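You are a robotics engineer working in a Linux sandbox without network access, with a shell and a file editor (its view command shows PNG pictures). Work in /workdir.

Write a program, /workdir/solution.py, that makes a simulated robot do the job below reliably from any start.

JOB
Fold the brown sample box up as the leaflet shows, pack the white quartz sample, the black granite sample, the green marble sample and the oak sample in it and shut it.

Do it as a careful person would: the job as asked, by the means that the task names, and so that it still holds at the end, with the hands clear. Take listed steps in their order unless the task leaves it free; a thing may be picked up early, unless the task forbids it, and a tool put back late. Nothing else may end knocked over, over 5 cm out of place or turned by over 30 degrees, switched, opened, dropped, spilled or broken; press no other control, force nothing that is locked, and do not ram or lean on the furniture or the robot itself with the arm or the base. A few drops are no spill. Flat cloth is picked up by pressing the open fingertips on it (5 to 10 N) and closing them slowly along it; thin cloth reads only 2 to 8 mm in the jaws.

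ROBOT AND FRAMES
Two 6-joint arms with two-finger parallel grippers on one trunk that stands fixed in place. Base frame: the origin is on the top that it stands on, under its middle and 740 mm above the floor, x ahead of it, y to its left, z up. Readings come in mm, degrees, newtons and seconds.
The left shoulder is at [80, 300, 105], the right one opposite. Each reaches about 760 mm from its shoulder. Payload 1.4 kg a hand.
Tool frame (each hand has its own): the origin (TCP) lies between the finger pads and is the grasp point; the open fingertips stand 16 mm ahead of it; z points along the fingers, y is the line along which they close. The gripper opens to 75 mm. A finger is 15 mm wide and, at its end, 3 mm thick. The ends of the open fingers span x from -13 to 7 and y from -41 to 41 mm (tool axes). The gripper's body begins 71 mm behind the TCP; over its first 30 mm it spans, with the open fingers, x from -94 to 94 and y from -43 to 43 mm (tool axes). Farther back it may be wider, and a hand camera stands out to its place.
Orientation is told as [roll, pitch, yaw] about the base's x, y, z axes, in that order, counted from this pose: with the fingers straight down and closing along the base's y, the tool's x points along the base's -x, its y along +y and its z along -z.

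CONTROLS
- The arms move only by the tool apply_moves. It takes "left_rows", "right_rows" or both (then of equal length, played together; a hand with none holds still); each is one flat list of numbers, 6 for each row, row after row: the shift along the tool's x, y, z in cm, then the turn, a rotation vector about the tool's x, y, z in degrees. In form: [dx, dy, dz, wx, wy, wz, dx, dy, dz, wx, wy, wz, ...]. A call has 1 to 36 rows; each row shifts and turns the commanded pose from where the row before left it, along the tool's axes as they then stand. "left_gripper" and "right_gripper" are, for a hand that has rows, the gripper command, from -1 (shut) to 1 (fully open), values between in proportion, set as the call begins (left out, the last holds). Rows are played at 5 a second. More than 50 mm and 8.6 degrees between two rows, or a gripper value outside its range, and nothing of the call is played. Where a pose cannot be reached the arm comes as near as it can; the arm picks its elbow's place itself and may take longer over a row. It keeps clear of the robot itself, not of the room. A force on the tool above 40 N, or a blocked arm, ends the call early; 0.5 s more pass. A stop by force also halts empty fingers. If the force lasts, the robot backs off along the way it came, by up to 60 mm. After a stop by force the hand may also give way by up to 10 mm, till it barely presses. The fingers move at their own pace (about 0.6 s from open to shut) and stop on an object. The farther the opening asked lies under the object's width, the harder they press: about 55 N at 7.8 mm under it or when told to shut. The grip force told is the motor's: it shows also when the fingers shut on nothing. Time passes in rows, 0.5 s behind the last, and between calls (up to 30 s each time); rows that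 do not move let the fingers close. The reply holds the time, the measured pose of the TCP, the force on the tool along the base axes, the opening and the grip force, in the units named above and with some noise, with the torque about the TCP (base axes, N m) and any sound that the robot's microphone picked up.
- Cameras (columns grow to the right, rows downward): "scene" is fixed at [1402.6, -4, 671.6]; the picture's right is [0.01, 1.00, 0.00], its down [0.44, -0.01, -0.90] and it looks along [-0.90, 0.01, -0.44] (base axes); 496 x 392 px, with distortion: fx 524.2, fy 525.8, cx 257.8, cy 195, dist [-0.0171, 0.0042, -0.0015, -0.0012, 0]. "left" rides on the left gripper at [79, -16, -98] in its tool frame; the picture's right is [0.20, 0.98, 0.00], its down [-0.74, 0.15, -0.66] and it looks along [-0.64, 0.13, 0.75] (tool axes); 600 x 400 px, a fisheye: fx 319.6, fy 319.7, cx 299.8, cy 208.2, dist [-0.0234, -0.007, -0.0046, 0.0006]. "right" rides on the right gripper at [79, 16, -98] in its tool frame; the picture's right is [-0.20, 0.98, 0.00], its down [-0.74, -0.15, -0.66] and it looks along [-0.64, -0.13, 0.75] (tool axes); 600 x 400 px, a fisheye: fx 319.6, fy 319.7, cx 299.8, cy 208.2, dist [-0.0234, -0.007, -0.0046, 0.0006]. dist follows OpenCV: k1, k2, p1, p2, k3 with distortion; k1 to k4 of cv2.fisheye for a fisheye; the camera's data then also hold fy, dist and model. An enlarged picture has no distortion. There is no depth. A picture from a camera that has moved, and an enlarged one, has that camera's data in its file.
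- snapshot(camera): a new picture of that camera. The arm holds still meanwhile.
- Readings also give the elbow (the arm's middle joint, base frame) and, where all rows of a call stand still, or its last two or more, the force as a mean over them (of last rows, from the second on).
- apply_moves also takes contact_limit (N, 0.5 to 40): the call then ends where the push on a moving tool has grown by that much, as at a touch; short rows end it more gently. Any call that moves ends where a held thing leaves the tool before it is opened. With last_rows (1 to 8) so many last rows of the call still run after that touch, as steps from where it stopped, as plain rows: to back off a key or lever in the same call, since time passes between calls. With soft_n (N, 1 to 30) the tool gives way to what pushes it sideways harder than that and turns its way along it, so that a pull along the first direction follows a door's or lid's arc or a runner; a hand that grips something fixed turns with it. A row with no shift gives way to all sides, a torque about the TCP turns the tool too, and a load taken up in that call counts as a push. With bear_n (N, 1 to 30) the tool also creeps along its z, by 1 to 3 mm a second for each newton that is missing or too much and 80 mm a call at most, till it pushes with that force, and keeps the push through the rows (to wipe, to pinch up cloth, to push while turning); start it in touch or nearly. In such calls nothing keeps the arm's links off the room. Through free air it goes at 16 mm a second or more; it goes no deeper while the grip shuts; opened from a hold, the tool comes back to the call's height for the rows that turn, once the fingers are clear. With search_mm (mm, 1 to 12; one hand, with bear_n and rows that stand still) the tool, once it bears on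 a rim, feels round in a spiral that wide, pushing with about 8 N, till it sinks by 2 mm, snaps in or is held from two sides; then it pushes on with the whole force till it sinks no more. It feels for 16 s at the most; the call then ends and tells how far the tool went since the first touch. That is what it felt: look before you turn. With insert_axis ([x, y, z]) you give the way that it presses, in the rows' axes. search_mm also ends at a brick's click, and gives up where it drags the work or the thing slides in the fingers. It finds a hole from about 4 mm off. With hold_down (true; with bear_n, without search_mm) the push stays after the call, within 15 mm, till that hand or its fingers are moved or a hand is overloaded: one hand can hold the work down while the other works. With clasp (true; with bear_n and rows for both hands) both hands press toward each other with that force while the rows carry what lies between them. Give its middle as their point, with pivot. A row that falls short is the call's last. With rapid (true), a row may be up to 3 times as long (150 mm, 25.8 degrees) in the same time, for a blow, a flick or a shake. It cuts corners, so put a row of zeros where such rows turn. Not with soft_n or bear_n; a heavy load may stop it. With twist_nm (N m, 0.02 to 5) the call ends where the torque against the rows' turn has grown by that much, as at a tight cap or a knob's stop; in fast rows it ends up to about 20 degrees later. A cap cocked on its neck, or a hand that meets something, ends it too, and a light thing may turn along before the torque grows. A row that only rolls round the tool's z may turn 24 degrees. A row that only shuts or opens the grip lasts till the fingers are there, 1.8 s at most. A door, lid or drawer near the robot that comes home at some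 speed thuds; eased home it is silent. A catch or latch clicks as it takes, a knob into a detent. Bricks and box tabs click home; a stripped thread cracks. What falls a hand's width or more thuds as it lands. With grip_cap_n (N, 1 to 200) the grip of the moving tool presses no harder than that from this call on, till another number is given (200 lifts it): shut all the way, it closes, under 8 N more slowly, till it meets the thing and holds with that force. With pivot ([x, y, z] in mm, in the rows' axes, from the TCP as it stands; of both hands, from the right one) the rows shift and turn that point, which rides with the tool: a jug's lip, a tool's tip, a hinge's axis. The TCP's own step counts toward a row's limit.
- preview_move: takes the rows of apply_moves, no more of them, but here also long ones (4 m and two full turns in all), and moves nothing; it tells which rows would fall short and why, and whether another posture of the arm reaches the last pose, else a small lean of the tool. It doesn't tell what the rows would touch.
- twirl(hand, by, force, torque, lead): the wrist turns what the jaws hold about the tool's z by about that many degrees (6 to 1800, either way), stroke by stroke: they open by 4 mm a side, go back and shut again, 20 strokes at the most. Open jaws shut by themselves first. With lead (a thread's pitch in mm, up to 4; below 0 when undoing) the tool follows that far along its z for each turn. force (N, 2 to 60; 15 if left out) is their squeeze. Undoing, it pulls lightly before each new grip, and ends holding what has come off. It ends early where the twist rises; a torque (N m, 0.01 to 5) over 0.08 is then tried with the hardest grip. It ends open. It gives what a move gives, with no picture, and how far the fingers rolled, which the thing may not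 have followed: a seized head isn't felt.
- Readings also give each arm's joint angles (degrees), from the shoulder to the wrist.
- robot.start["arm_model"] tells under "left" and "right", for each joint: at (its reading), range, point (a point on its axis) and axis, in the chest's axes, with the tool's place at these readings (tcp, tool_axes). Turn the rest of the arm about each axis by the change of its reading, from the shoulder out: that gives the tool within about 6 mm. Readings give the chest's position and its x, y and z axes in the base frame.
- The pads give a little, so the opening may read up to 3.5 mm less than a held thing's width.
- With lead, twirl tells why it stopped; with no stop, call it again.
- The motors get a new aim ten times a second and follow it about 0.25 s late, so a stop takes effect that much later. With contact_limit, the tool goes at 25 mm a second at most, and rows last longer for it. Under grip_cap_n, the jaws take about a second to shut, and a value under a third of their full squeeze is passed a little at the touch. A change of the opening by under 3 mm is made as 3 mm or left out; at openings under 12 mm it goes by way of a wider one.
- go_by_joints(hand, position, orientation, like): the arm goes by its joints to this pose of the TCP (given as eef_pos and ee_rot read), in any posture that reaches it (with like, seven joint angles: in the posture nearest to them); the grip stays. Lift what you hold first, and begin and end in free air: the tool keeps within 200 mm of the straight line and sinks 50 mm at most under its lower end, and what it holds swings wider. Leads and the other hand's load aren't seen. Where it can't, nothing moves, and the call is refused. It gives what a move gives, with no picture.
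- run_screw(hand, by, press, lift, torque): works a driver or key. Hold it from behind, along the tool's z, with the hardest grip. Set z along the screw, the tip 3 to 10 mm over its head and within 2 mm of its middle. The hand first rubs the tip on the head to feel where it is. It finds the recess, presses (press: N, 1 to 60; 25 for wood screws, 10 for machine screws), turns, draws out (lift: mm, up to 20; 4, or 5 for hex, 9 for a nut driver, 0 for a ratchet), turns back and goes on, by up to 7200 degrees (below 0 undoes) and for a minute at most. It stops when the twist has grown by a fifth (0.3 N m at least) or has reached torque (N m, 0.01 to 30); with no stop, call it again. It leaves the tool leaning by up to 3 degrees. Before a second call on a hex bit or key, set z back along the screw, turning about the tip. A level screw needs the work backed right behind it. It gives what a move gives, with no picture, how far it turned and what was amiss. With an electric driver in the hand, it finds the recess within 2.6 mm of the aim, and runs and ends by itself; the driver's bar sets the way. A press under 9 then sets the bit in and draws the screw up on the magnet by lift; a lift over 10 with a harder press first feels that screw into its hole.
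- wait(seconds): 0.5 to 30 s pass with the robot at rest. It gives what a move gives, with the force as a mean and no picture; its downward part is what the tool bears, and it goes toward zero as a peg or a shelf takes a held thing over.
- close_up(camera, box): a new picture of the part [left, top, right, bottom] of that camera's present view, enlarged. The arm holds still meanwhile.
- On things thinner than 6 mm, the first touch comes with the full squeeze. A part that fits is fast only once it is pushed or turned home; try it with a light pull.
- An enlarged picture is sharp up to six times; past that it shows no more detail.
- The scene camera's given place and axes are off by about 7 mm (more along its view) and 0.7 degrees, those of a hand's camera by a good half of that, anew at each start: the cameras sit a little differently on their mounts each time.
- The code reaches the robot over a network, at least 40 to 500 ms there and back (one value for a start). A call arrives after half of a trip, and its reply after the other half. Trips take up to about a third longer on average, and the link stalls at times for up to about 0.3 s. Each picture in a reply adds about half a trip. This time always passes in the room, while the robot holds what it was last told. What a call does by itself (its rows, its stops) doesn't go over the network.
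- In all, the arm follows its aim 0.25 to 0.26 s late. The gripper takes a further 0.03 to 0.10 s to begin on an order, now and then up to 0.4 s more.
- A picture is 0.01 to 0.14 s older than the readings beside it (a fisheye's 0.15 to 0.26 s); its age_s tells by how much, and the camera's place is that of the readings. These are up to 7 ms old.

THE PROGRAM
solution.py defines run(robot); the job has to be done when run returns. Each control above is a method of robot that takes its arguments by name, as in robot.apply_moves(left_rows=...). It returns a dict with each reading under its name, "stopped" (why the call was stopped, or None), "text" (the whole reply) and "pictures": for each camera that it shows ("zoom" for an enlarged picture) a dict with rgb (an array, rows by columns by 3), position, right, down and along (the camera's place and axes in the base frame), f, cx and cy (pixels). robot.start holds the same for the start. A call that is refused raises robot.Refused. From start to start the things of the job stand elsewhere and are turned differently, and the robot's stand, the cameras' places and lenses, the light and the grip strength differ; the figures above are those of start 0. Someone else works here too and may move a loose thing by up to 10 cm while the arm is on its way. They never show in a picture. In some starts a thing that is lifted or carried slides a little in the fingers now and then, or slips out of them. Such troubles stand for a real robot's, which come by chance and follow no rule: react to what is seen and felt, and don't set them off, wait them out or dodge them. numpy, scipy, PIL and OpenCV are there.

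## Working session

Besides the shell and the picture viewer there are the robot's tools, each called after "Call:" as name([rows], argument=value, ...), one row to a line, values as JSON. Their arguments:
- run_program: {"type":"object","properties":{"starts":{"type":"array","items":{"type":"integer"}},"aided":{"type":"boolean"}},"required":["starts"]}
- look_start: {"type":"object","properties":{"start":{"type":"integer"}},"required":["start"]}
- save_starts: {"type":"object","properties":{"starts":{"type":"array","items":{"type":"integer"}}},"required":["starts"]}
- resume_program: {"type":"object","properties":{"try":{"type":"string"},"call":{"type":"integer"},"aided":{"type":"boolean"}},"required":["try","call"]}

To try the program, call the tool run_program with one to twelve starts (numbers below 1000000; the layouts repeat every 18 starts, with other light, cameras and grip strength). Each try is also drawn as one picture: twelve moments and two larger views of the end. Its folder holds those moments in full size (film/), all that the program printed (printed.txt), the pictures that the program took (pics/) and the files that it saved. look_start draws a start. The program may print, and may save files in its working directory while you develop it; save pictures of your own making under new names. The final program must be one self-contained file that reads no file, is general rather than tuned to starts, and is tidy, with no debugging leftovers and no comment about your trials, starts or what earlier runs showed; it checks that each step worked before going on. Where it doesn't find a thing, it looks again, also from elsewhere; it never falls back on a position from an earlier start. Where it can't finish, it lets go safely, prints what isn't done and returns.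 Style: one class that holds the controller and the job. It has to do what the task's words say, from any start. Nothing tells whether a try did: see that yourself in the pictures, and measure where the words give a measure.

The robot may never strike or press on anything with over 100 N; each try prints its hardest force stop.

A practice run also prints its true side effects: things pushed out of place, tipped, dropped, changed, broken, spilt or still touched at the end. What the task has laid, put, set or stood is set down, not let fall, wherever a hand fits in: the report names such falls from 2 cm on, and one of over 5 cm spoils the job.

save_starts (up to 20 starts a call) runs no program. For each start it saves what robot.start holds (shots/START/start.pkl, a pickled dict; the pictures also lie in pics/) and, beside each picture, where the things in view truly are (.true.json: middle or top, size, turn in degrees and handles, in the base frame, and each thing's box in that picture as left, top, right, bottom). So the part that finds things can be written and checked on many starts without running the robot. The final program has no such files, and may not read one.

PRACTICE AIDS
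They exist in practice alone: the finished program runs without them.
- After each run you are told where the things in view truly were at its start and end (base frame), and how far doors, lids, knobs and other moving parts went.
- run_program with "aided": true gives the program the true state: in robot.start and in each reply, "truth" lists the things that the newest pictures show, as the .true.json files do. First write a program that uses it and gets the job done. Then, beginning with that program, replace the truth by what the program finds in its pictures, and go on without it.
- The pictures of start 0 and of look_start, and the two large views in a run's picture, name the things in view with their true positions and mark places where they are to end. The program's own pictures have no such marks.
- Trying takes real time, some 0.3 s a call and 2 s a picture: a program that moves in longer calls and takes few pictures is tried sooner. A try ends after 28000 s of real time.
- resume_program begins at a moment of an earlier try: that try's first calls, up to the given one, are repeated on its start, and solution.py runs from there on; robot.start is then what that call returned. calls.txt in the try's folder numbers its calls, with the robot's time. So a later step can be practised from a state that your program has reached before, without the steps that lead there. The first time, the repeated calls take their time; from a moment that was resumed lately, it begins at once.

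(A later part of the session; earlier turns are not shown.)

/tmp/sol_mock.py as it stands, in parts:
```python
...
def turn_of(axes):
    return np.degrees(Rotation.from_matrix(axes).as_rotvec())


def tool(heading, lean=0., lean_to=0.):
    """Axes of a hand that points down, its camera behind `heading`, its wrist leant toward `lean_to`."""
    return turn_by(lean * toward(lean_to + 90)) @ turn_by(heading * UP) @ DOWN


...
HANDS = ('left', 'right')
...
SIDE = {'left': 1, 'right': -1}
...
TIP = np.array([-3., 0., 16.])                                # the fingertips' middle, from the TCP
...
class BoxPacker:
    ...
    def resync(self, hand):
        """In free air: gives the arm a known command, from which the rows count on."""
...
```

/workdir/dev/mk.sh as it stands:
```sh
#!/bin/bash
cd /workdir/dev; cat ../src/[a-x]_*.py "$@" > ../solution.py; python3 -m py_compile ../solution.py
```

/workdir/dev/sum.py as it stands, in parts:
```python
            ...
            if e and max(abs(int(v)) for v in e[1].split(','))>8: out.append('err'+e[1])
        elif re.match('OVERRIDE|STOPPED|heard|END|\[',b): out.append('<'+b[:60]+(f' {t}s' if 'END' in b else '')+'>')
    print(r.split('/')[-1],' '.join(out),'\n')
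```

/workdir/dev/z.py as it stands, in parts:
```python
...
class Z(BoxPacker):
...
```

```bash
cd /workdir; sed -i "s/re.match('OVERRIDE/re.match(r'OVERRIDE/" dev/sum.py; grep -h -B4 "out of reach" runs/083_start37/log.txt | head -12 | cut -c1-330; echo; grep -h -B4 "out of reach" runs/083_start40/log.txt | head -6 | cut -c1-330; echo; grep -h -B3 "out of reach" runs/083_start43/log.txt | head -8 | cut -c1-330; echo; sed -n 4,24p runs/083_start36/log.txt | cut -c1-330
```

```text
[99 254s] measure True 2 s0.53/163 r0.36/279
[99 254s] inspect at 295,-83,71 err 8,-1,-1 s0.53/163 r0.36/279
[99 254s] DO fold the left back ear in  right () room 11 hold 35,-20,2 z-44,0,-90 up-31,-31
[102 262s] track at 295,-83,71 err 8,-0,-1 s0.55/162 l0.50/185
[104 273s] ["right hand out of reach, approached as far as the arm can: row 27 (row 27: the arm would meet the robot's body; short by 4.0 mm and 3.0 degrees)"]
--
[128 329s] DO fold the left back ear in  right () room 12 hold 35,-20,2 z-44,0,-90 up-31,-31
[131 338s] track at 301,-71,73 err 9,2,-0 s0.60/172 l0.47/187
[134 350s] track at 301,-71,73 err 9,2,-0 r0.49/183
[135 353s]    -129,120,73 e-0,1,2 F1,-1,-2 op46 H-1,1,-12 | | box -4,8,0
[136 355s] ["right hand out of reach, approached as far as the arm can: row 6 (row 6: the arm would meet the robot's body; short by 6.0 mm and 0.0 degrees)"]
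--

[161 368s] measure True 2 s0.52/330 r0.47/309
[161 368s] inspect at 195,-159,21 err 8,1,-0 s0.52/330 r0.47/309
[161 368s] DO fold the right front ear in  right () room 30 hold -35,20,2 z-0,-21,-98 up-15,15
[164 375s] track at 195,-159,21 err 8,1,0 s0.53/317 l0.38/204
[165 380s] ["left hand out of reach, approached as far as the arm can: row 9 (row 9: the arm would meet the robot's body; short by 11.0 mm and 2.0 degrees)"]
--

[94 226s]    112,-0,67 e1,-0,1 F-0,-0,-0 op40 H0,0,-15 | | box 3,-0,-0
[95 227s]    112,1,3 e0,1,6 F-1,-0,-4 op40 H0,0,-15 | | box 3,-0,-0
[96 229s]    98,0,3 e-2,0,-1 F-15,0,-5 op41 H9,0,-15 | | box 3,-0,-0
[97 231s] ['left hand out of reach, approached as far as the arm can: row 3 (row 3: the arm would meet the other arm; short by 7.0 mm and 1.0 degrees)']
Trying to fold the right side up: a move fell short.
[99 233s] ['left hand out of reach, approached as far as the arm can: row 1 (row 1: the arm would meet the other arm; short by 12.0 mm and 0.0 degrees)']
--
[125 289s]    112,1,68 e0,1,2 F-0,-0,-1 op40 H1,1,-15 | | box 3,-1,0

[30 83s] STEP fold the left side up 2 cpu 26
[30 83s] goal 240,-20,44 12 0s
[30 83s] goal 180,-20,44 14 0s
[30 83s] DO fold the right side up  left (-1,) room 29 hold -25,0,2 z44,44,-79 up0,-62
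[34 94s] track at 181,-24,44 err -5,-0,-0 s0.63/291 r0.41/159
[37 102s] track at 181,-23,44 err -5,-2,-0 l0.37/119
[38 104s]    111,1,68 e-0,1,1 F-0,-0,-1 op40 H4,1,-18 | | box 5,-2,0
[39 106s]    111,-1,2 e-0,-1,6 F-0,0,-3 op40 H4,1,-18 | | box 5,-2,0
[40 108s]    96,-1,3 e-5,-1,-0 F-15,-1,-6 op41 H10,1,-16 | | box 5,-2,0
[41 108s] STOPPED stopped in row 3 (right hand): the force on the tool passed its limit at 40 N (the readings are from after the stop); the commanded pose is now the measured one
Trying to fold the right side up: stopped in row 3 (right hand): the force on the tool passed its limit at 40 N (the readings are from after the stop); the commanded pose is now the measured one.
[51 128s] track at 178,-29,43 err -3,-1,-0 s0.62/289 l0.45/279
[51 128s] measure True 2 s0.62/289 l0.46/280 RS 0
[51 128s] inspect at 178,-29,43 err -3,-1,-0 s0.62/289 l0.46/280 RS 0/0
[51 128s] STEP fold the left side up 2 cpu 32
[51 128s] goal 240,-40,43 12 0s
[51 128s] goal 180,-20,43 14 0s
[51 128s] DO fold the right side up  left (-1,) room 26 hold -25,0,2 z44,44,-79 up0,-62
[55 140s] track at 178,-29,43 err -3,-1,-0 s0.63/291 r0.42/163
[56 145s] ["right hand out of reach, approached as far as the arm can: row 11 (row 11: the arm would meet the robot's body; short by 12.0 mm and 2.0 degrees)"]
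Trying to fold the right side up: a move fell short.
```

```bash
cd /workdir; sed -n 4,44p runs/083_start39/log.txt | cut -c1-200; echo; sed -n 4,24p runs/083_start46/log.txt | cut -c1-200
```

```text
[29 85s] STEP fold the left side up 2 cpu 25
[29 85s] DO fold the left side up  right (1,) room 32 hold 25,0,2 z-62,0,-79 up0,62
[32 90s] track at 250,-185,131 err 3,1,0 s0.55/246 l0.39/134
[35 98s] track at 250,-185,131 err 1,1,0 r0.39/122
[36 101s]    -112,-0,68 e-0,-0,2 F0,0,-1 op40 H-0,-0,-15 | | box -0,2,-0
[37 102s]    -113,-1,1 e-2,-1,5 F0,0,-3 op40 H-0,-0,-15 | | box -0,2,-0
[38 105s]    -98,-1,2 e3,-1,-1 F15,0,-5 op42 H-9,-0,-15 | | box -0,2,-0
[39 106s]    -93,0,12 e6,0,-2 F14,0,1 op41 H-9,-0,-14 | LS=14 | box 4,2,-0
[40 108s]    -24,26,18 e72,26,-4 F1,-0,0 op40 H-7,-0,-13 | LS=0 | box -1,3,-0
[41 110s]    -113,2,4 e-1,2,2 F0,-0,-1 op40 H2,-0,-13 | | box -1,3,-0
[42 112s]    -101,2,5 e2,2,-0 F6,-0,-2 op41 H-1,-0,-13 | | box -1,3,-0
[43 113s]    -99,2,5 e2,2,0 F11,0,-2 op41 H-4,-0,-13 | | box 1,3,-0
[44 115s]    -40,21,31 e57,21,9 F2,-0,-1 op40 H-5,-0,-13 | | box 1,3,-0
[45 116s]    -40,17,35 e49,17,2 F-0,-0,-1 op40 H-4,-0,-13 | | box 1,3,-0
[46 118s]    -44,12,36 e36,12,-2 F-0,-0,1 op40 H-2,-0,-13 | | box 1,3,-0
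[47 120s]    -20,7,33 e19,7,1 F1,-0,-1 op16 H-1,-0,-13 | | box 1,3,-0
[49 131s]    -98,2,79 e0,2,-2 F0,-0,2 op16 H1,-0,-14 | | box 1,3,-0
[53 142s] track at 249,-185,131 err 3,1,-0 s0.47/269 r0.34/262 LS 65/0
[53 142s] measure True 2 s0.47/268 r0.36/262 LS 3
[53 142s] inspect at 249,-185,131 err 4,1,-0 s0.47/268 r0.36/262 LS 3/0
[53 142s] STEP fold the left side up 2 cpu 30
[53 142s] goal 260,-200,131 13 0s
[53 142s] goal 280,-240,131 2 0s
[53 142s] DO fold the left side up  right (1,) room 32 hold 25,0,2 z-62,0,-79 up-0,-62
[56 151s] track at 249,-185,131 err 4,0,-0 s0.56/249 l0.30/138
[57 157s] STOPPED stopped in row 11 (left hand): the arm was blocked; the commanded pose is now the measured one
Trying to fold the left side up: stopped in row 11 (left hand): the arm was blocked; the commanded pose is now the measured one.
[64 167s] track at 246,-180,132 err 3,0,-0 s0.56/243 l0.43/182
[64 167s] measure True 2 s0.55/242 l0.44/182 LS 0
[64 167s] inspect at 246,-180,132 err 3,0,-0 s0.55/242 l0.44/182 LS 0/0
[64 167s] STEP fold the left side up 2 cpu 35
[64 167s] goal 260,-200,132 13 0s
[64 167s] goal 280,-240,132 3 0s
[64 167s] DO move the box 260,-200,132 left (0, 90, -90) room 40 
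[67 174s] track at 246,-180,132 err 4,0,-1 s0.56/243 l0.35/144
[68 178s]    0,-0,76 e0,-0,-2 F0,-0,1 op0  | | box 2,3,1
[69 180s]    3,-1,3 e3,-1,0 F-1,-0,-9 op0  | | box 2,3,1
[70 182s]    -23,8,3 e7,1,-0 F-5,0,-10 op0  | | box -19,9,-0
[71 184s]    -28,7,79 e2,-1,1 F0,-0,-0 op0  | | box -19,9,-0
[74 188s] track at 255,-200,131 err 4,0,0 s0.57/259 l0.46/268
[74 188s] measure True 2 s0.57/258 l0.46/267

[29 79s] STEP fold the left side up 2 cpu 26
[29 79s] DO fold the left side up  right (1,) room 23 hold 25,0,2 z-44,44,-79 up-0,62
[32 84s] track at 245,-124,178 err -3,-6,-0 s0.55/315 l0.37/165
[35 94s] track at 245,-125,178 err -3,-5,-0 r0.33/115
[36 96s]    -111,2,68 e0,2,1 F-0,-0,-0 op40 H-2,1,-16 | | box -3,-5,0
[37 98s]    -113,0,2 e-1,0,6 F-0,0,-3 op40 H-2,1,-16 | | box -3,-5,0
[38 100s]    -95,-1,1 e5,-1,-2 F15,1,-5 op41 H-9,0,-15 | | box -3,-5,0
[39 102s]    -31,22,10 e68,22,-5 F6,-0,4 op40 H-8,-0,-14 | | box 4,-5,-1
[40 103s]    9,32,20 e105,32,-3 F-0,-0,-0 op40 H-7,-0,-14 | | box 1,-6,-1
[41 106s]    -112,-0,5 e-0,-0,2 F0,0,-1 op40 H1,-0,-14 | | box 1,-7,-1
[42 107s]    -97,0,5 e6,0,-0 F5,0,-2 op41 H-2,-0,-14 | | box 1,-6,-1
[43 108s]    -94,-0,5 e6,-0,-0 F10,1,-2 op41 H-5,-1,-14 | | box 1,-6,-1
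[44 110s]    -20,21,33 e78,21,9 F1,-1,1 op40 H-6,-1,-14 | | box 1,-6,-1
[45 112s]    -25,16,35 e64,16,1 F-0,-0,-0 op40 H-4,-0,-14 | | box 1,-6,-1
[46 113s]    -32,13,36 e48,13,-3 F-0,-0,-0 op40 H-3,-0,-14 | | box 1,-6,-1
[47 116s]    -12,8,34 e27,8,0 F0,-0,-1 op16 H-1,-0,-14 | | box 1,-6,-1
[49 126s]    -98,-1,80 e1,-1,-2 F-0,0,1 op16 H1,-0,-14 | | box 1,-6,-1
[53 135s] track at 241,-124,177 err -3,-5,0 s0.47/320 r0.31/279 LS 78/0
[53 135s] measure True 2 s0.47/320 r0.31/278 LS 0
[53 135s] inspect at 241,-124,177 err -3,-5,0 s0.47/320 r0.31/278 LS 0/0
[53 135s] STEP fold the left side up 2 cpu 31
```

```bash
cd /workdir; for r in 37 39 40 43 44 46; do echo == $r; grep -A9 "DO fold the .* side up" runs/083_start$r/log.txt | grep -v "track\|^--\|measure\|inspect\|STEP\|Trying" | cut -c1-100 | awk '/DO/{n=0; print; next} {n++; if(n>=2&&n<=6) print}' | sed 's/^\[\([0-9]*\) [0-9]*s\] */\1 /'; done
```

```text
== 37
39 DO fold the left side up  right (1,) room 30 hold 25,0,2 z-44,-44,-79 up-0,-62
47 -110,1,2 e1,1,6 F1,0,-5 op40 H-1,0,-15 | | box -4,9,1
48 -98,1,3 e2,1,-1 F15,-0,-5 op41 H-9,0,-15 | | box -4,9,1
49 -97,2,13 e2,2,-2 F15,-1,2 op41 H-9,0,-15 | LS=15 | box -4,9,1
50 -92,2,24 e4,2,1 F15,-0,-3 op41 H-9,0,-15 | LS=31 | box -4,9,1
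51 -113,-2,5 e-1,-2,2 F1,0,-2 op40 H-0,0,-15 | LS=11 | box -4,9,1
63 DO fold the right side up  left (-1,) room 12 hold -25,0,2 z62,-0,-79 up-44,-44
71 112,-1,0 e0,-1,4 F-0,0,-1 op40 H1,0,-16 | | box -3,7,0
72 99,2,1 e-2,2,-1 F-15,-0,-6 op41 H10,-0,-17 | | box -3,7,0
73 98,2,8 e-1,2,-5 F-15,-0,2 op41 H11,-1,-18 | RS=11 | box -3,7,0
74 97,2,10 e1,2,-11 F-16,-0,1 op41 H11,-1,-18 | RS=15 | box -3,7,0
75 111,0,3 e-1,0,2 F-0,-0,-1 op40 H1,0,-16 | RS=1 | box -3,7,0
== 39
29 DO fold the left side up  right (1,) room 32 hold 25,0,2 z-62,0,-79 up0,62
37 -113,-1,1 e-2,-1,5 F0,0,-3 op40 H-0,-0,-15 | | box -0,2,-0
38 -98,-1,2 e3,-1,-1 F15,0,-5 op42 H-9,-0,-15 | | box -0,2,-0
39 -93,0,12 e6,0,-2 F14,0,1 op41 H-9,-0,-14 | LS=14 | box 4,2,-0
40 -24,26,18 e72,26,-4 F1,-0,0 op40 H-7,-0,-13 | LS=0 | box -1,3,-0
41 -113,2,4 e-1,2,2 F0,-0,-1 op40 H2,-0,-13 | | box -1,3,-0
53 DO fold the left side up  right (1,) room 32 hold 25,0,2 z-62,0,-79 up-0,-62
64 goal 280,-240,132 3 0s
74 DO fold the left side up  right (1,) room 32 hold 25,0,2 z-62,0,-79 up-0,-62
== 40
29 DO fold the left side up  right (1,) room 17 hold 25,0,2 z-44,-44,-79 up-0,-62
37 -112,-0,1 e-0,-0,5 F1,1,-6 op40 H-0,-0,-14 | | box -5,3,0
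47 DO fold the left side up  right (1,) room 18 hold 25,0,2 z-44,-44,-79 up-0,-62
55 -111,-0,1 e1,-0,5 F1,1,-5 op40 H-0,-0,-14 | | box -5,4,0
56 -97,1,2 e3,1,-0 F15,-1,-5 op41 H-8,0,-14 | | box -4,3,0
57 -91,2,13 e8,2,-1 F14,-1,2 op41 H-9,-0,-15 | LS=15 | box 1,5,0
58 -88,1,20 e8,1,-2 F15,-1,-0 op41 H-9,-0,-15 | LS=26 | box 1,5,0
59 -111,-1,4 e1,-1,2 F1,1,-3 op40 H-0,-0,-15 | LS=7 | box 1,5,0
83 DO fold the right side up  left (-1,) room 20 hold -25,0,2 z62,-0,-79 up-44,-44
91 111,-1,2 e-1,-1,5 F-0,-0,-2 op40 H0,0,-16 | | box -1,6,-0
92 102,-1,3 e1,-1,-1 F-15,0,-6 op41 H10,-0,-17 | | box -1,6,-0
93 101,-1,11 e2,-1,-3 F-16,1,1 op41 H9,-0,-16 | RS=13 | box -1,6,-0
94 98,-2,19 e3,-2,-3 F-16,1,-1 op41 H9,-0,-16 | RS=26 | box -1,6,-0
95 111,-0,5 e-1,-0,3 F-0,0,-1 op40 H0,0,-16 | RS=9 | box -1,6,-0
== 43
39 DO fold the left side up  right (1,) room 14 hold 25,0,2 z-44,44,-79 up-0,62
47 -112,0,1 e-1,0,5 F0,0,-4 op40 H-2,1,-16 | | box 1,-1,-0
48 -98,2,2 e3,2,-1 F15,-0,-6 op41 H-10,1,-16 | | box 2,-0,-0
49 -97,2,12 e2,2,-2 F15,-0,1 op41 H-10,1,-16 | LS=15 | box 2,-0,-0
50 -94,2,19 e2,2,-3 F16,-0,-1 op41 H-10,1,-16 | LS=26 | box 2,-0,-0
51 -112,2,4 e0,2,2 F0,-0,-2 op40 H-2,1,-16 | LS=8 | box 2,-0,-0
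87 DO fold the right side up  left (1,) room 14 hold -25,0,2 z31,31,-90 up0,44
95 112,1,3 e0,1,6 F-1,-0,-4 op40 H0,0,-15 | | box 3,-0,-0
96 98,0,3 e-2,0,-1 F-15,0,-5 op41 H9,0,-15 | | box 3,-0,-0
97 ['left hand out of reach, approached as far as the arm can: row 3 (row 3: the arm would me
99 ['left hand out of reach, approached as far as the arm can: row 1 (row 1: the arm would me
118 DO fold the right side up  left (1,) room 11 hold -25,0,2 z31,31,-90 up0,44
126 112,1,2 e0,1,6 F-1,-0,-4 op40 H1,1,-15 | | box 3,-1,0
127 98,2,3 e-2,2,-1 F-15,-0,-5 op41 H9,0,-15 | | box 3,-1,0
128 ['left hand out of reach, approached as far as the arm can: row 3 (row 3: the arm would m
130 ['left hand out of reach, approached as far as the arm can: row 1 (row 1: the arm would m
137 DO fold the right side up  left (1,) room 3 hold -25,0,2 z31,31,-90 up0,44
145 112,2,2 e0,2,6 F-1,-0,-4 op40 H1,1,-15 | | box 3,-1,0
146 99,1,3 e-2,1,-1 F-15,0,-5 op41 H9,1,-15 | | box 3,-1,0
147 ['left hand out of reach, approached as far as the arm can: row 3 (row 3: the arm would m
149 ['left hand out of reach, approached as far as the arm can: row 1 (row 1: the arm would m
== 44
39 DO fold the left side up  right (1,) room 13 hold 25,0,2 z-44,-44,-79 up-0,-62
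47 -111,-1,2 e1,-1,6 F2,2,-8 op40 H-0,-1,-14 | | box -3,-2,-0
57 DO fold the left side up  right (1,) room 13 hold 25,0,2 z-44,-44,-79 up-0,-62
65 -110,0,2 e1,0,6 F1,1,-7 op40 H-0,-1,-14 | | box -4,-1,-0
66 -98,-2,3 e2,-2,-1 F15,-0,-4 op41 H-8,0,-14 | | box -4,-1,-0
67 5,-17,51 e104,-17,35 F4,1,-2 op40 H-8,0,-14 | | box -1,0,-0
68 28,-15,54 e123,-15,32 F-0,-0,0 op40 H-7,0,-14 | | box -6,1,-0
69 -111,-0,5 e0,-0,2 F1,1,-3 op40 H2,-0,-14 | | box -6,1,-0
81 DO fold the left side up  right (1,) room 13 hold 25,0,2 z-44,-44,-79 up-0,-62
89 -112,-1,2 e-1,-1,5 F2,2,-8 op40 H0,-0,-14 | | box -4,-2,-1
90 -98,-2,3 e2,-2,-1 F15,0,-5 op41 H-8,0,-14 | | box -4,-2,-1
91 16,-16,56 e115,-16,42 F2,1,-2 op40 H-7,1,-14 | | box -7,0,-1
92 27,-14,55 e123,-14,32 F0,0,-0 op40 H-7,1,-14 | | box -9,1,-1
93 -112,-1,5 e-0,-1,2 F1,1,-4 op40 H2,0,-14 | | box -9,1,-1
== 46
29 DO fold the left side up  right (1,) room 23 hold 25,0,2 z-44,44,-79 up-0,62
37 -113,0,2 e-1,0,6 F-0,0,-3 op40 H-2,1,-16 | | box -3,-5,0
38 -95,-1,1 e5,-1,-2 F15,1,-5 op41 H-9,0,-15 | | box -3,-5,0
39 -31,22,10 e68,22,-5 F6,-0,4 op40 H-8,-0,-14 | | box 4,-5,-1
40 9,32,20 e105,32,-3 F-0,-0,-0 op40 H-7,-0,-14 | | box 1,-6,-1
41 -112,-0,5 e-0,-0,2 F0,0,-1 op40 H1,-0,-14 | | box 1,-7,-1
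53 DO fold the left side up  right (1,) room 23 hold 25,0,2 z-44,44,-79 up-0,62
61 -112,-0,2 e-1,-0,5 F-0,0,-3 op40 H-2,1,-16 | | box -3,-5,-0
62 -95,-1,1 e6,-1,-2 F15,1,-5 op41 H-9,0,-15 | | box -3,-5,-0
63 -11,28,15 e88,28,1 F2,-1,2 op40 H-8,-0,-14 | | box 2,-6,-0
64 9,32,20 e105,32,-3 F-0,0,-0 op40 H-8,-1,-14 | | box 1,-6,-0
65 -112,-0,4 e0,-0,2 F0,0,-1 op40 H1,-0,-15 | | box 1,-6,-0
77 DO fold the left side up  right (1,) room 24 hold 25,0,2 z-44,44,-79 up-0,62
85 -112,-1,2 e-0,-1,5 F-0,0,-3 op40 H-1,1,-16 | | box -3,-5,1
86 -96,-3,1 e5,-3,-2 F14,1,-5 op41 H-8,-0,-15 | | box -3,-5,1
87 -71,3,11 e28,3,-4 F11,1,1 op40 H-8,-0,-14 | | box 3,-5,-0
88 7,32,19 e103,32,-3 F-0,-0,0 op40 H-7,-1,-13 | | box -3,-7,-0
89 -112,-1,4 e0,-1,2 F0,0,-1 op40 H1,-0,-14 | | box -3,-7,-0
125 DO fold the right side up  right (1,) room 24 hold -25,0,2 z62,-0,-79 up-44,44
133 110,1,2 e-1,1,5 F0,-0,-4 op40 H1,1,-16 | | box -4,6,1
134 99,0,2 e-2,0,-1 F-15,-0,-5 op42 H10,1,-16 | | box -3,7,1
135 88,-3,11 e-11,-3,-4 F-13,-0,2 op41 H9,1,-15 | RS=12 | box -15,7,-1
136 86,-2,15 e-9,-2,-7 F-14,-0,2 op41 H9,1,-15 | RS=19 | box -15,7,-1
137 110,-0,4 e-1,-0,2 F-0,-0,-1 op40 H0,0,-15 | RS=4 | box -15,7,-1
```

```bash
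cd /workdir; grep -l preview dev/*.py | head; cat > dev/e45.py <<'E'
def rows_for(start,poses):
    tip,axes=start; rows=[]
    for t,a in poses:
        rows+=[*((t-a@TIP-tip+axes@TIP)@axes/10),*turn_of(axes.T@a)]; tip,axes=t,a
    return np.round(rows,3).tolist()
def run(robot):
    d=Z(robot)
    for h in HANDS: d.resync(h)
    out=open('log.txt','w')
    for h,ps in (('right',[((x,-160,30),tool(0)) for x in (300,250,200,160,130,100,70,40,100,160,220)]),('left',[((200,y,30),tool(-60)) for y in (200,100,0,-100,-150)]+[((x,-150,30),tool(-60)) for x in (180,160,140,120,100,80,140,200)])):
        r=robot.preview_move(**{h+'_rows':rows_for(d.sent[h],[(np.array(t,float),a) for t,a in ps])}); print({k:v for k,v in r.items()},file=out)
    r=robot.preview_move(**{h+'_rows':rows_for(d.sent[h],[(np.array((300,SIDE[h]*y,30.)),tool(0)) for y in (200,150,100,80,60,50,40,30,20,80,100)]) for h in HANDS}); print(r,file=out)
E
dev/mk.sh z.py e45.py
```

```text
dev/e21.py
```

Call:
resume_program(try="083_start46", call=1, aided=true)

```text
start 46: the program ran to its end; ended at 6 s after 5 calls; force stops 0; side effects: none; picture: runs/084_start46/film.png
truly, at the start (base frame, mm): brown sample box middle [245.0, -124.0, 2.0], turned 178.0 degrees; white quartz sample middle [502.0, 89.0, 14.0], turned 172.0 degrees; brown sample box inside top [245.0, -126.0, 3.0], turned 178.0 degrees; black granite sample middle [429.0, 191.0, 14.0], turned 172.0 degrees; green marble sample middle [422.0, 95.0, 14.0], turned 180.0 degrees; oak sample middle [509.0, 185.0, 14.0], turned 173.0 degrees; brown sample box left lid wing middle [327.0, -327.0, 2.0], turned to 0.0 degrees (shut 90.0, open 0.0); brown sample box left back ear middle [341.0, -228.0, 2.0],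 turned to 0.0 degrees (shut 90.0, open 0.0); brown sample box lid middle [237.0, -320.0, 2.0], turned to 0.0 degrees (shut 90.0, open 0.0); blue sample tray middle [465.0, 140.0, 6.0], turned 176.0 degrees; brown sample box back wall middle [241.0, -225.0, 2.0], turned to -0.0 degrees (shut 90.0, open 0.0); brown sample box left side middle [345.0, -128.0, 2.0], turned to -0.0 degrees (shut 90.0, open 0.0); brown sample box lid flap middle [233.0, -411.0, 2.0], turned to 0.0 degrees (shut 90.0, open 0.0); red t-shirt middle [184.0, 425.0, 34.0], its own corners (two of the hem, then the upper outer ends) [[221.0, 431.0, 1.0], [173.0, 397.0, 1.0], [140.0, 336.0, 1.0], [189.0, 491.0, 1.0]], the middle of its top edge [157.0, 403.0, 60.0], 17% lying open; brown sample box right lid wing middle [146.0, -320.0, 2.0], turned to 0.0 degrees (shut 90.0, open 0.0); brown sample box right back ear middle [140.0, -220.0, 2.0], turned to 0.0 degrees (shut 90.0, open 0.0)
truly, at the end (base frame, mm): brown sample box middle [245.0, -124.0, 2.0], turned 178.0 degrees; white quartz sample middle [502.0, 89.0, 14.0], turned 172.0 degrees; brown sample box inside top [245.0, -126.0, 3.0], turned 178.0 degrees; black granite sample middle [429.0, 191.0, 14.0], turned 172.0 degrees; green marble sample middle [422.0, 95.0, 14.0], turned 180.0 degrees; oak sample middle [509.0, 185.0, 14.0], turned 173.0 degrees; brown sample box left lid wing middle [327.0, -327.0, 2.0], turned to 0.0 degrees (shut 90.0, open 0.0); brown sample box left back ear middle [341.0, -228.0, 2.0], turned to 0.0 degrees (shut 90.0, open 0.0); brown sample box lid middle [237.0, -320.0, 2.0], turned to 0.0 degrees (shut 90.0, open 0.0); brown sample box back wall middle [241.0, -225.0, 2.0], turned to -0.0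 degrees (shut 90.0, open 0.0); brown sample box left side middle [345.0, -128.0, 2.0], turned to -0.0 degrees (shut 90.0, open 0.0); blue sample tray middle [465.0, 140.0, 6.0], turned 176.0 degrees; brown sample box lid flap middle [233.0, -411.0, 2.0], turned to 0.0 degrees (shut 90.0, open 0.0); red t-shirt middle [184.0, 425.0, 34.0], its own corners (two of the hem, then the upper outer ends) [[221.0, 431.0, 1.0], [173.0, 397.0, 1.0], [140.0, 336.0, 1.0], [189.0, 491.0, 1.0]], the middle of its top edge [157.0, 403.0, 60.0], 17% lying open; brown sample box right lid wing middle [146.0, -320.0, 2.0], turned to 0.0 degrees (shut 90.0, open 0.0); brown sample box right back ear middle [140.0, -220.0, 2.0], turned to 0.0 degrees (shut 90.0, open 0.0)
truly, parts that move: brown sample box left lid wing turns from 90 (shut) to 0 (open) degrees: 0 at the start, 0 to 0 on the way, 0 at the end; brown sample box left back ear turns from 90 (shut) to 0 (open) degrees: 0 at the start, 0 to 0 on the way, 0 at the end; brown sample box lid turns from 90 (shut) to 0 (open) degrees: 0 at the start, 0 to 0 on the way, 0 at the end; brown sample box back wall turns from 90 (shut) to 0 (open) degrees: -0 at the start, -0 to -0 on the way, -0 at the end; brown sample box left side turns from 90 (shut) to 0 (open) degrees: -0 at the start, -0 to -0 on the way, -0 at the end; brown sample box lid flap turns from 90 (shut) to 0 (open) degrees: 0 at the start, 0 to 0 on the way, 0 at the end; brown sample box right lid wing turns from 90 (shut) to 0 (open) degrees: 0 at the start, 0 to 0 on the way, 0 at the end; brown sample box right back ear turns from 90 (shut) to 0 (open) degrees: 0 at the start, 0 to 0 on the way, 0 at the end
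```

```bash
cd /workdir; cat $(ls -d runs/* | tail -1)/log.txt | cut -c1-1500
```

```text
{'stopped': None, 'text': "right hand would fall short: row 6, 7, 8, 9 (row 6: the arm would meet the robot's body; short by 7.0 mm and 0.0 degrees; another posture of the arm reaches the last pose)", 'right hand would fall short': "row 6, 7, 8, 9 (row 6: the arm would meet the robot's body; short by 7.0 mm and 0.0 degrees; another posture of the arm reaches the last pose)", 'truth': [{'name': 'brown sample box', 'centre': [245.0, -124.0, 2.0], 'size': [153.0, 153.0, 3.0], 'yaw': 178.0, 'tilt': 0, 'foot_top_z': [0.0, 3.0]}, {'name': 'white quartz sample', 'centre': [502.0, 89.0, 14.0], 'size': [45.0, 45.0, 20.0], 'yaw': 172.0, 'tilt': 0, 'foot_top_z': [4.0, 24.0]}, {'name': 'brown sample box inside', 'top': [245.0, -126.0, 3.0], 'size': [126.0, 116.0], 'yaw': 178.0}, {'name': 'black granite sample', 'centre': [429.0, 191.0, 14.0], 'size': [45.0, 45.0, 20.0], 'yaw': 172.0, 'tilt': 0, 'foot_top_z': [4.0, 24.0]}, {'name': 'green marble sample', 'centre': [422.0, 95.0, 14.0], 'size': [45.0, 45.0, 20.0], 'yaw': 180.0, 'tilt': 0, 'foot_top_z': [4.0, 24.0]}, {'name': 'oak sample', 'centre': [509.0, 185.0, 14.0], 'size': [45.0, 45.0, 19.0], 'yaw': 173.0, 'tilt': 0, 'foot_top_z': [4.0, 23.0]}, {'name': 'brown sample box left lid wing', 'centre': [327.0, -327.0, 2.0], 'handles': [[340.0, -339.0, 2.0]], 'moves': 'turns', 'axis': [-0.04, -1.0, 0.0], 'pivot': [309.0, -323.0, 2.0], 'now': 0.0, 'shut_open': [90.0, 0.0]}, {'name': 'brown sample box left back ear', 'centre': [341.0, -228.0, 2
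{'stopped': None, 'text': 'left hand would fall short: row 5, 6, 8, 9, 10, 11, 12, 13 (row 5: joint 4 at its end (1 is at the shoulder); short by 14.0 mm and 0.0 degrees; no clear posture reaches the last pose from here; it does with the tool turned by [-8.0, 13.0, 0.0] degrees about the base axes)', 'left hand would fall short': 'row 5, 6, 8, 9, 10, 11, 12, 13 (row 5: joint 4 at its end (1 is at the shoulder); short by 14.0 mm and 0.0 degrees; no clear posture reaches the last pose from here; it does with the tool turned by [-8.0, 13.0, 0.0] degrees about the base axes)', 'truth': [{'name': 'brown sample box', 'centre': [245.0, -124.0, 2.0], 'size': [153.0, 153.0, 3.0], 'yaw': 178.0, 'tilt': 0, 'foot_top_z': [0.0, 3.0]}, {'name': 'white quartz sample', 'centre': [502.0, 89.0, 14.0], 'size': [45.0, 45.0, 20.0], 'yaw': 172.0, 'tilt': 0, 'foot_top_z': [4.0, 24.0]}, {'name': 'brown sample box inside', 'top': [245.0, -126.0, 3.0], 'size': [126.0, 116.0], 'yaw': 178.0}, {'name': 'black granite sample', 'centre': [429.0, 191.0, 14.0], 'size': [45.0, 45.0, 20.0], 'yaw': 172.0, 'tilt': 0, 'foot_top_z': [4.0, 24.0]}, {'name': 'green marble sample', 'centre': [422.0, 95.0, 14.0], 'size': [45.0, 45.0, 20.0], 'yaw': 180.0, 'tilt': 0, 'foot_top_z': [4.0, 24.0]}, {'name': 'oak sample', 'centre': [509.0, 185.0, 14.0], 'size': [45.0, 45.0, 19.0], 'yaw': 173.0, 'tilt': 0, 'foot_top_z': [4.0, 23.0]}, {'name': 'brown sample box left lid wing', 'centre': [327.0, -327.0, 2.0], 'handles': [[340.0,
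{'stopped': None, 'text': 'left hand would fall short: row 5 (row 5: the arm would meet the other arm; short by 13.0 mm and 0.0 degrees; another posture of the arm reaches the last pose)\nright hand would fall short: row 5 (row 5: the arm would meet the other arm; short by 11.0 mm and 0.0 degrees; another posture of the arm reaches the last pose)', 'left hand would fall short': 'row 5 (row 5: the arm would meet the other arm; short by 13.0 mm and 0.0 degrees; another posture of the arm reaches the last pose)', 'right hand would fall short': 'row 5 (row 5: the arm would meet the other arm; short by 11.0 mm and 0.0 degrees; another posture of the arm reaches the last pose)', 'truth': [{'name': 'brown sample box', 'centre': [245.0, -124.0, 2.0], 'size': [153.0, 153.0, 3.0], 'yaw': 178.0, 'tilt': 0, 'foot_top_z': [0.0, 3.0]}, {'name': 'white quartz sample', 'centre': [502.0, 89.0, 14.0], 'size': [45.0, 45.0, 20.0], 'yaw': 172.0, 'tilt': 0, 'foot_top_z': [4.0, 24.0]}, {'name': 'brown sample box inside', 'top': [245.0, -126.0, 3.0], 'size': [126.0, 116.0], 'yaw': 178.0}, {'name': 'black granite sample', 'centre': [429.0, 191.0, 14.0], 'size': [45.0, 45.0, 20.0], 'yaw': 172.0, 'tilt': 0, 'foot_top_z': [4.0, 24.0]}, {'name': 'green marble sample', 'centre': [422.0, 95.0, 14.0], 'size': [45.0, 45.0, 20.0], 'yaw': 180.0, 'tilt': 0, 'foot_top_z': [4.0, 24.0]}, {'name': 'oak sample', 'centre': [509.0, 185.0, 14.0], 'size': [45.0, 45.0, 19.0], 'yaw': 173.0, 'tilt': 0, 'foot_top_z': [4.0, 
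```

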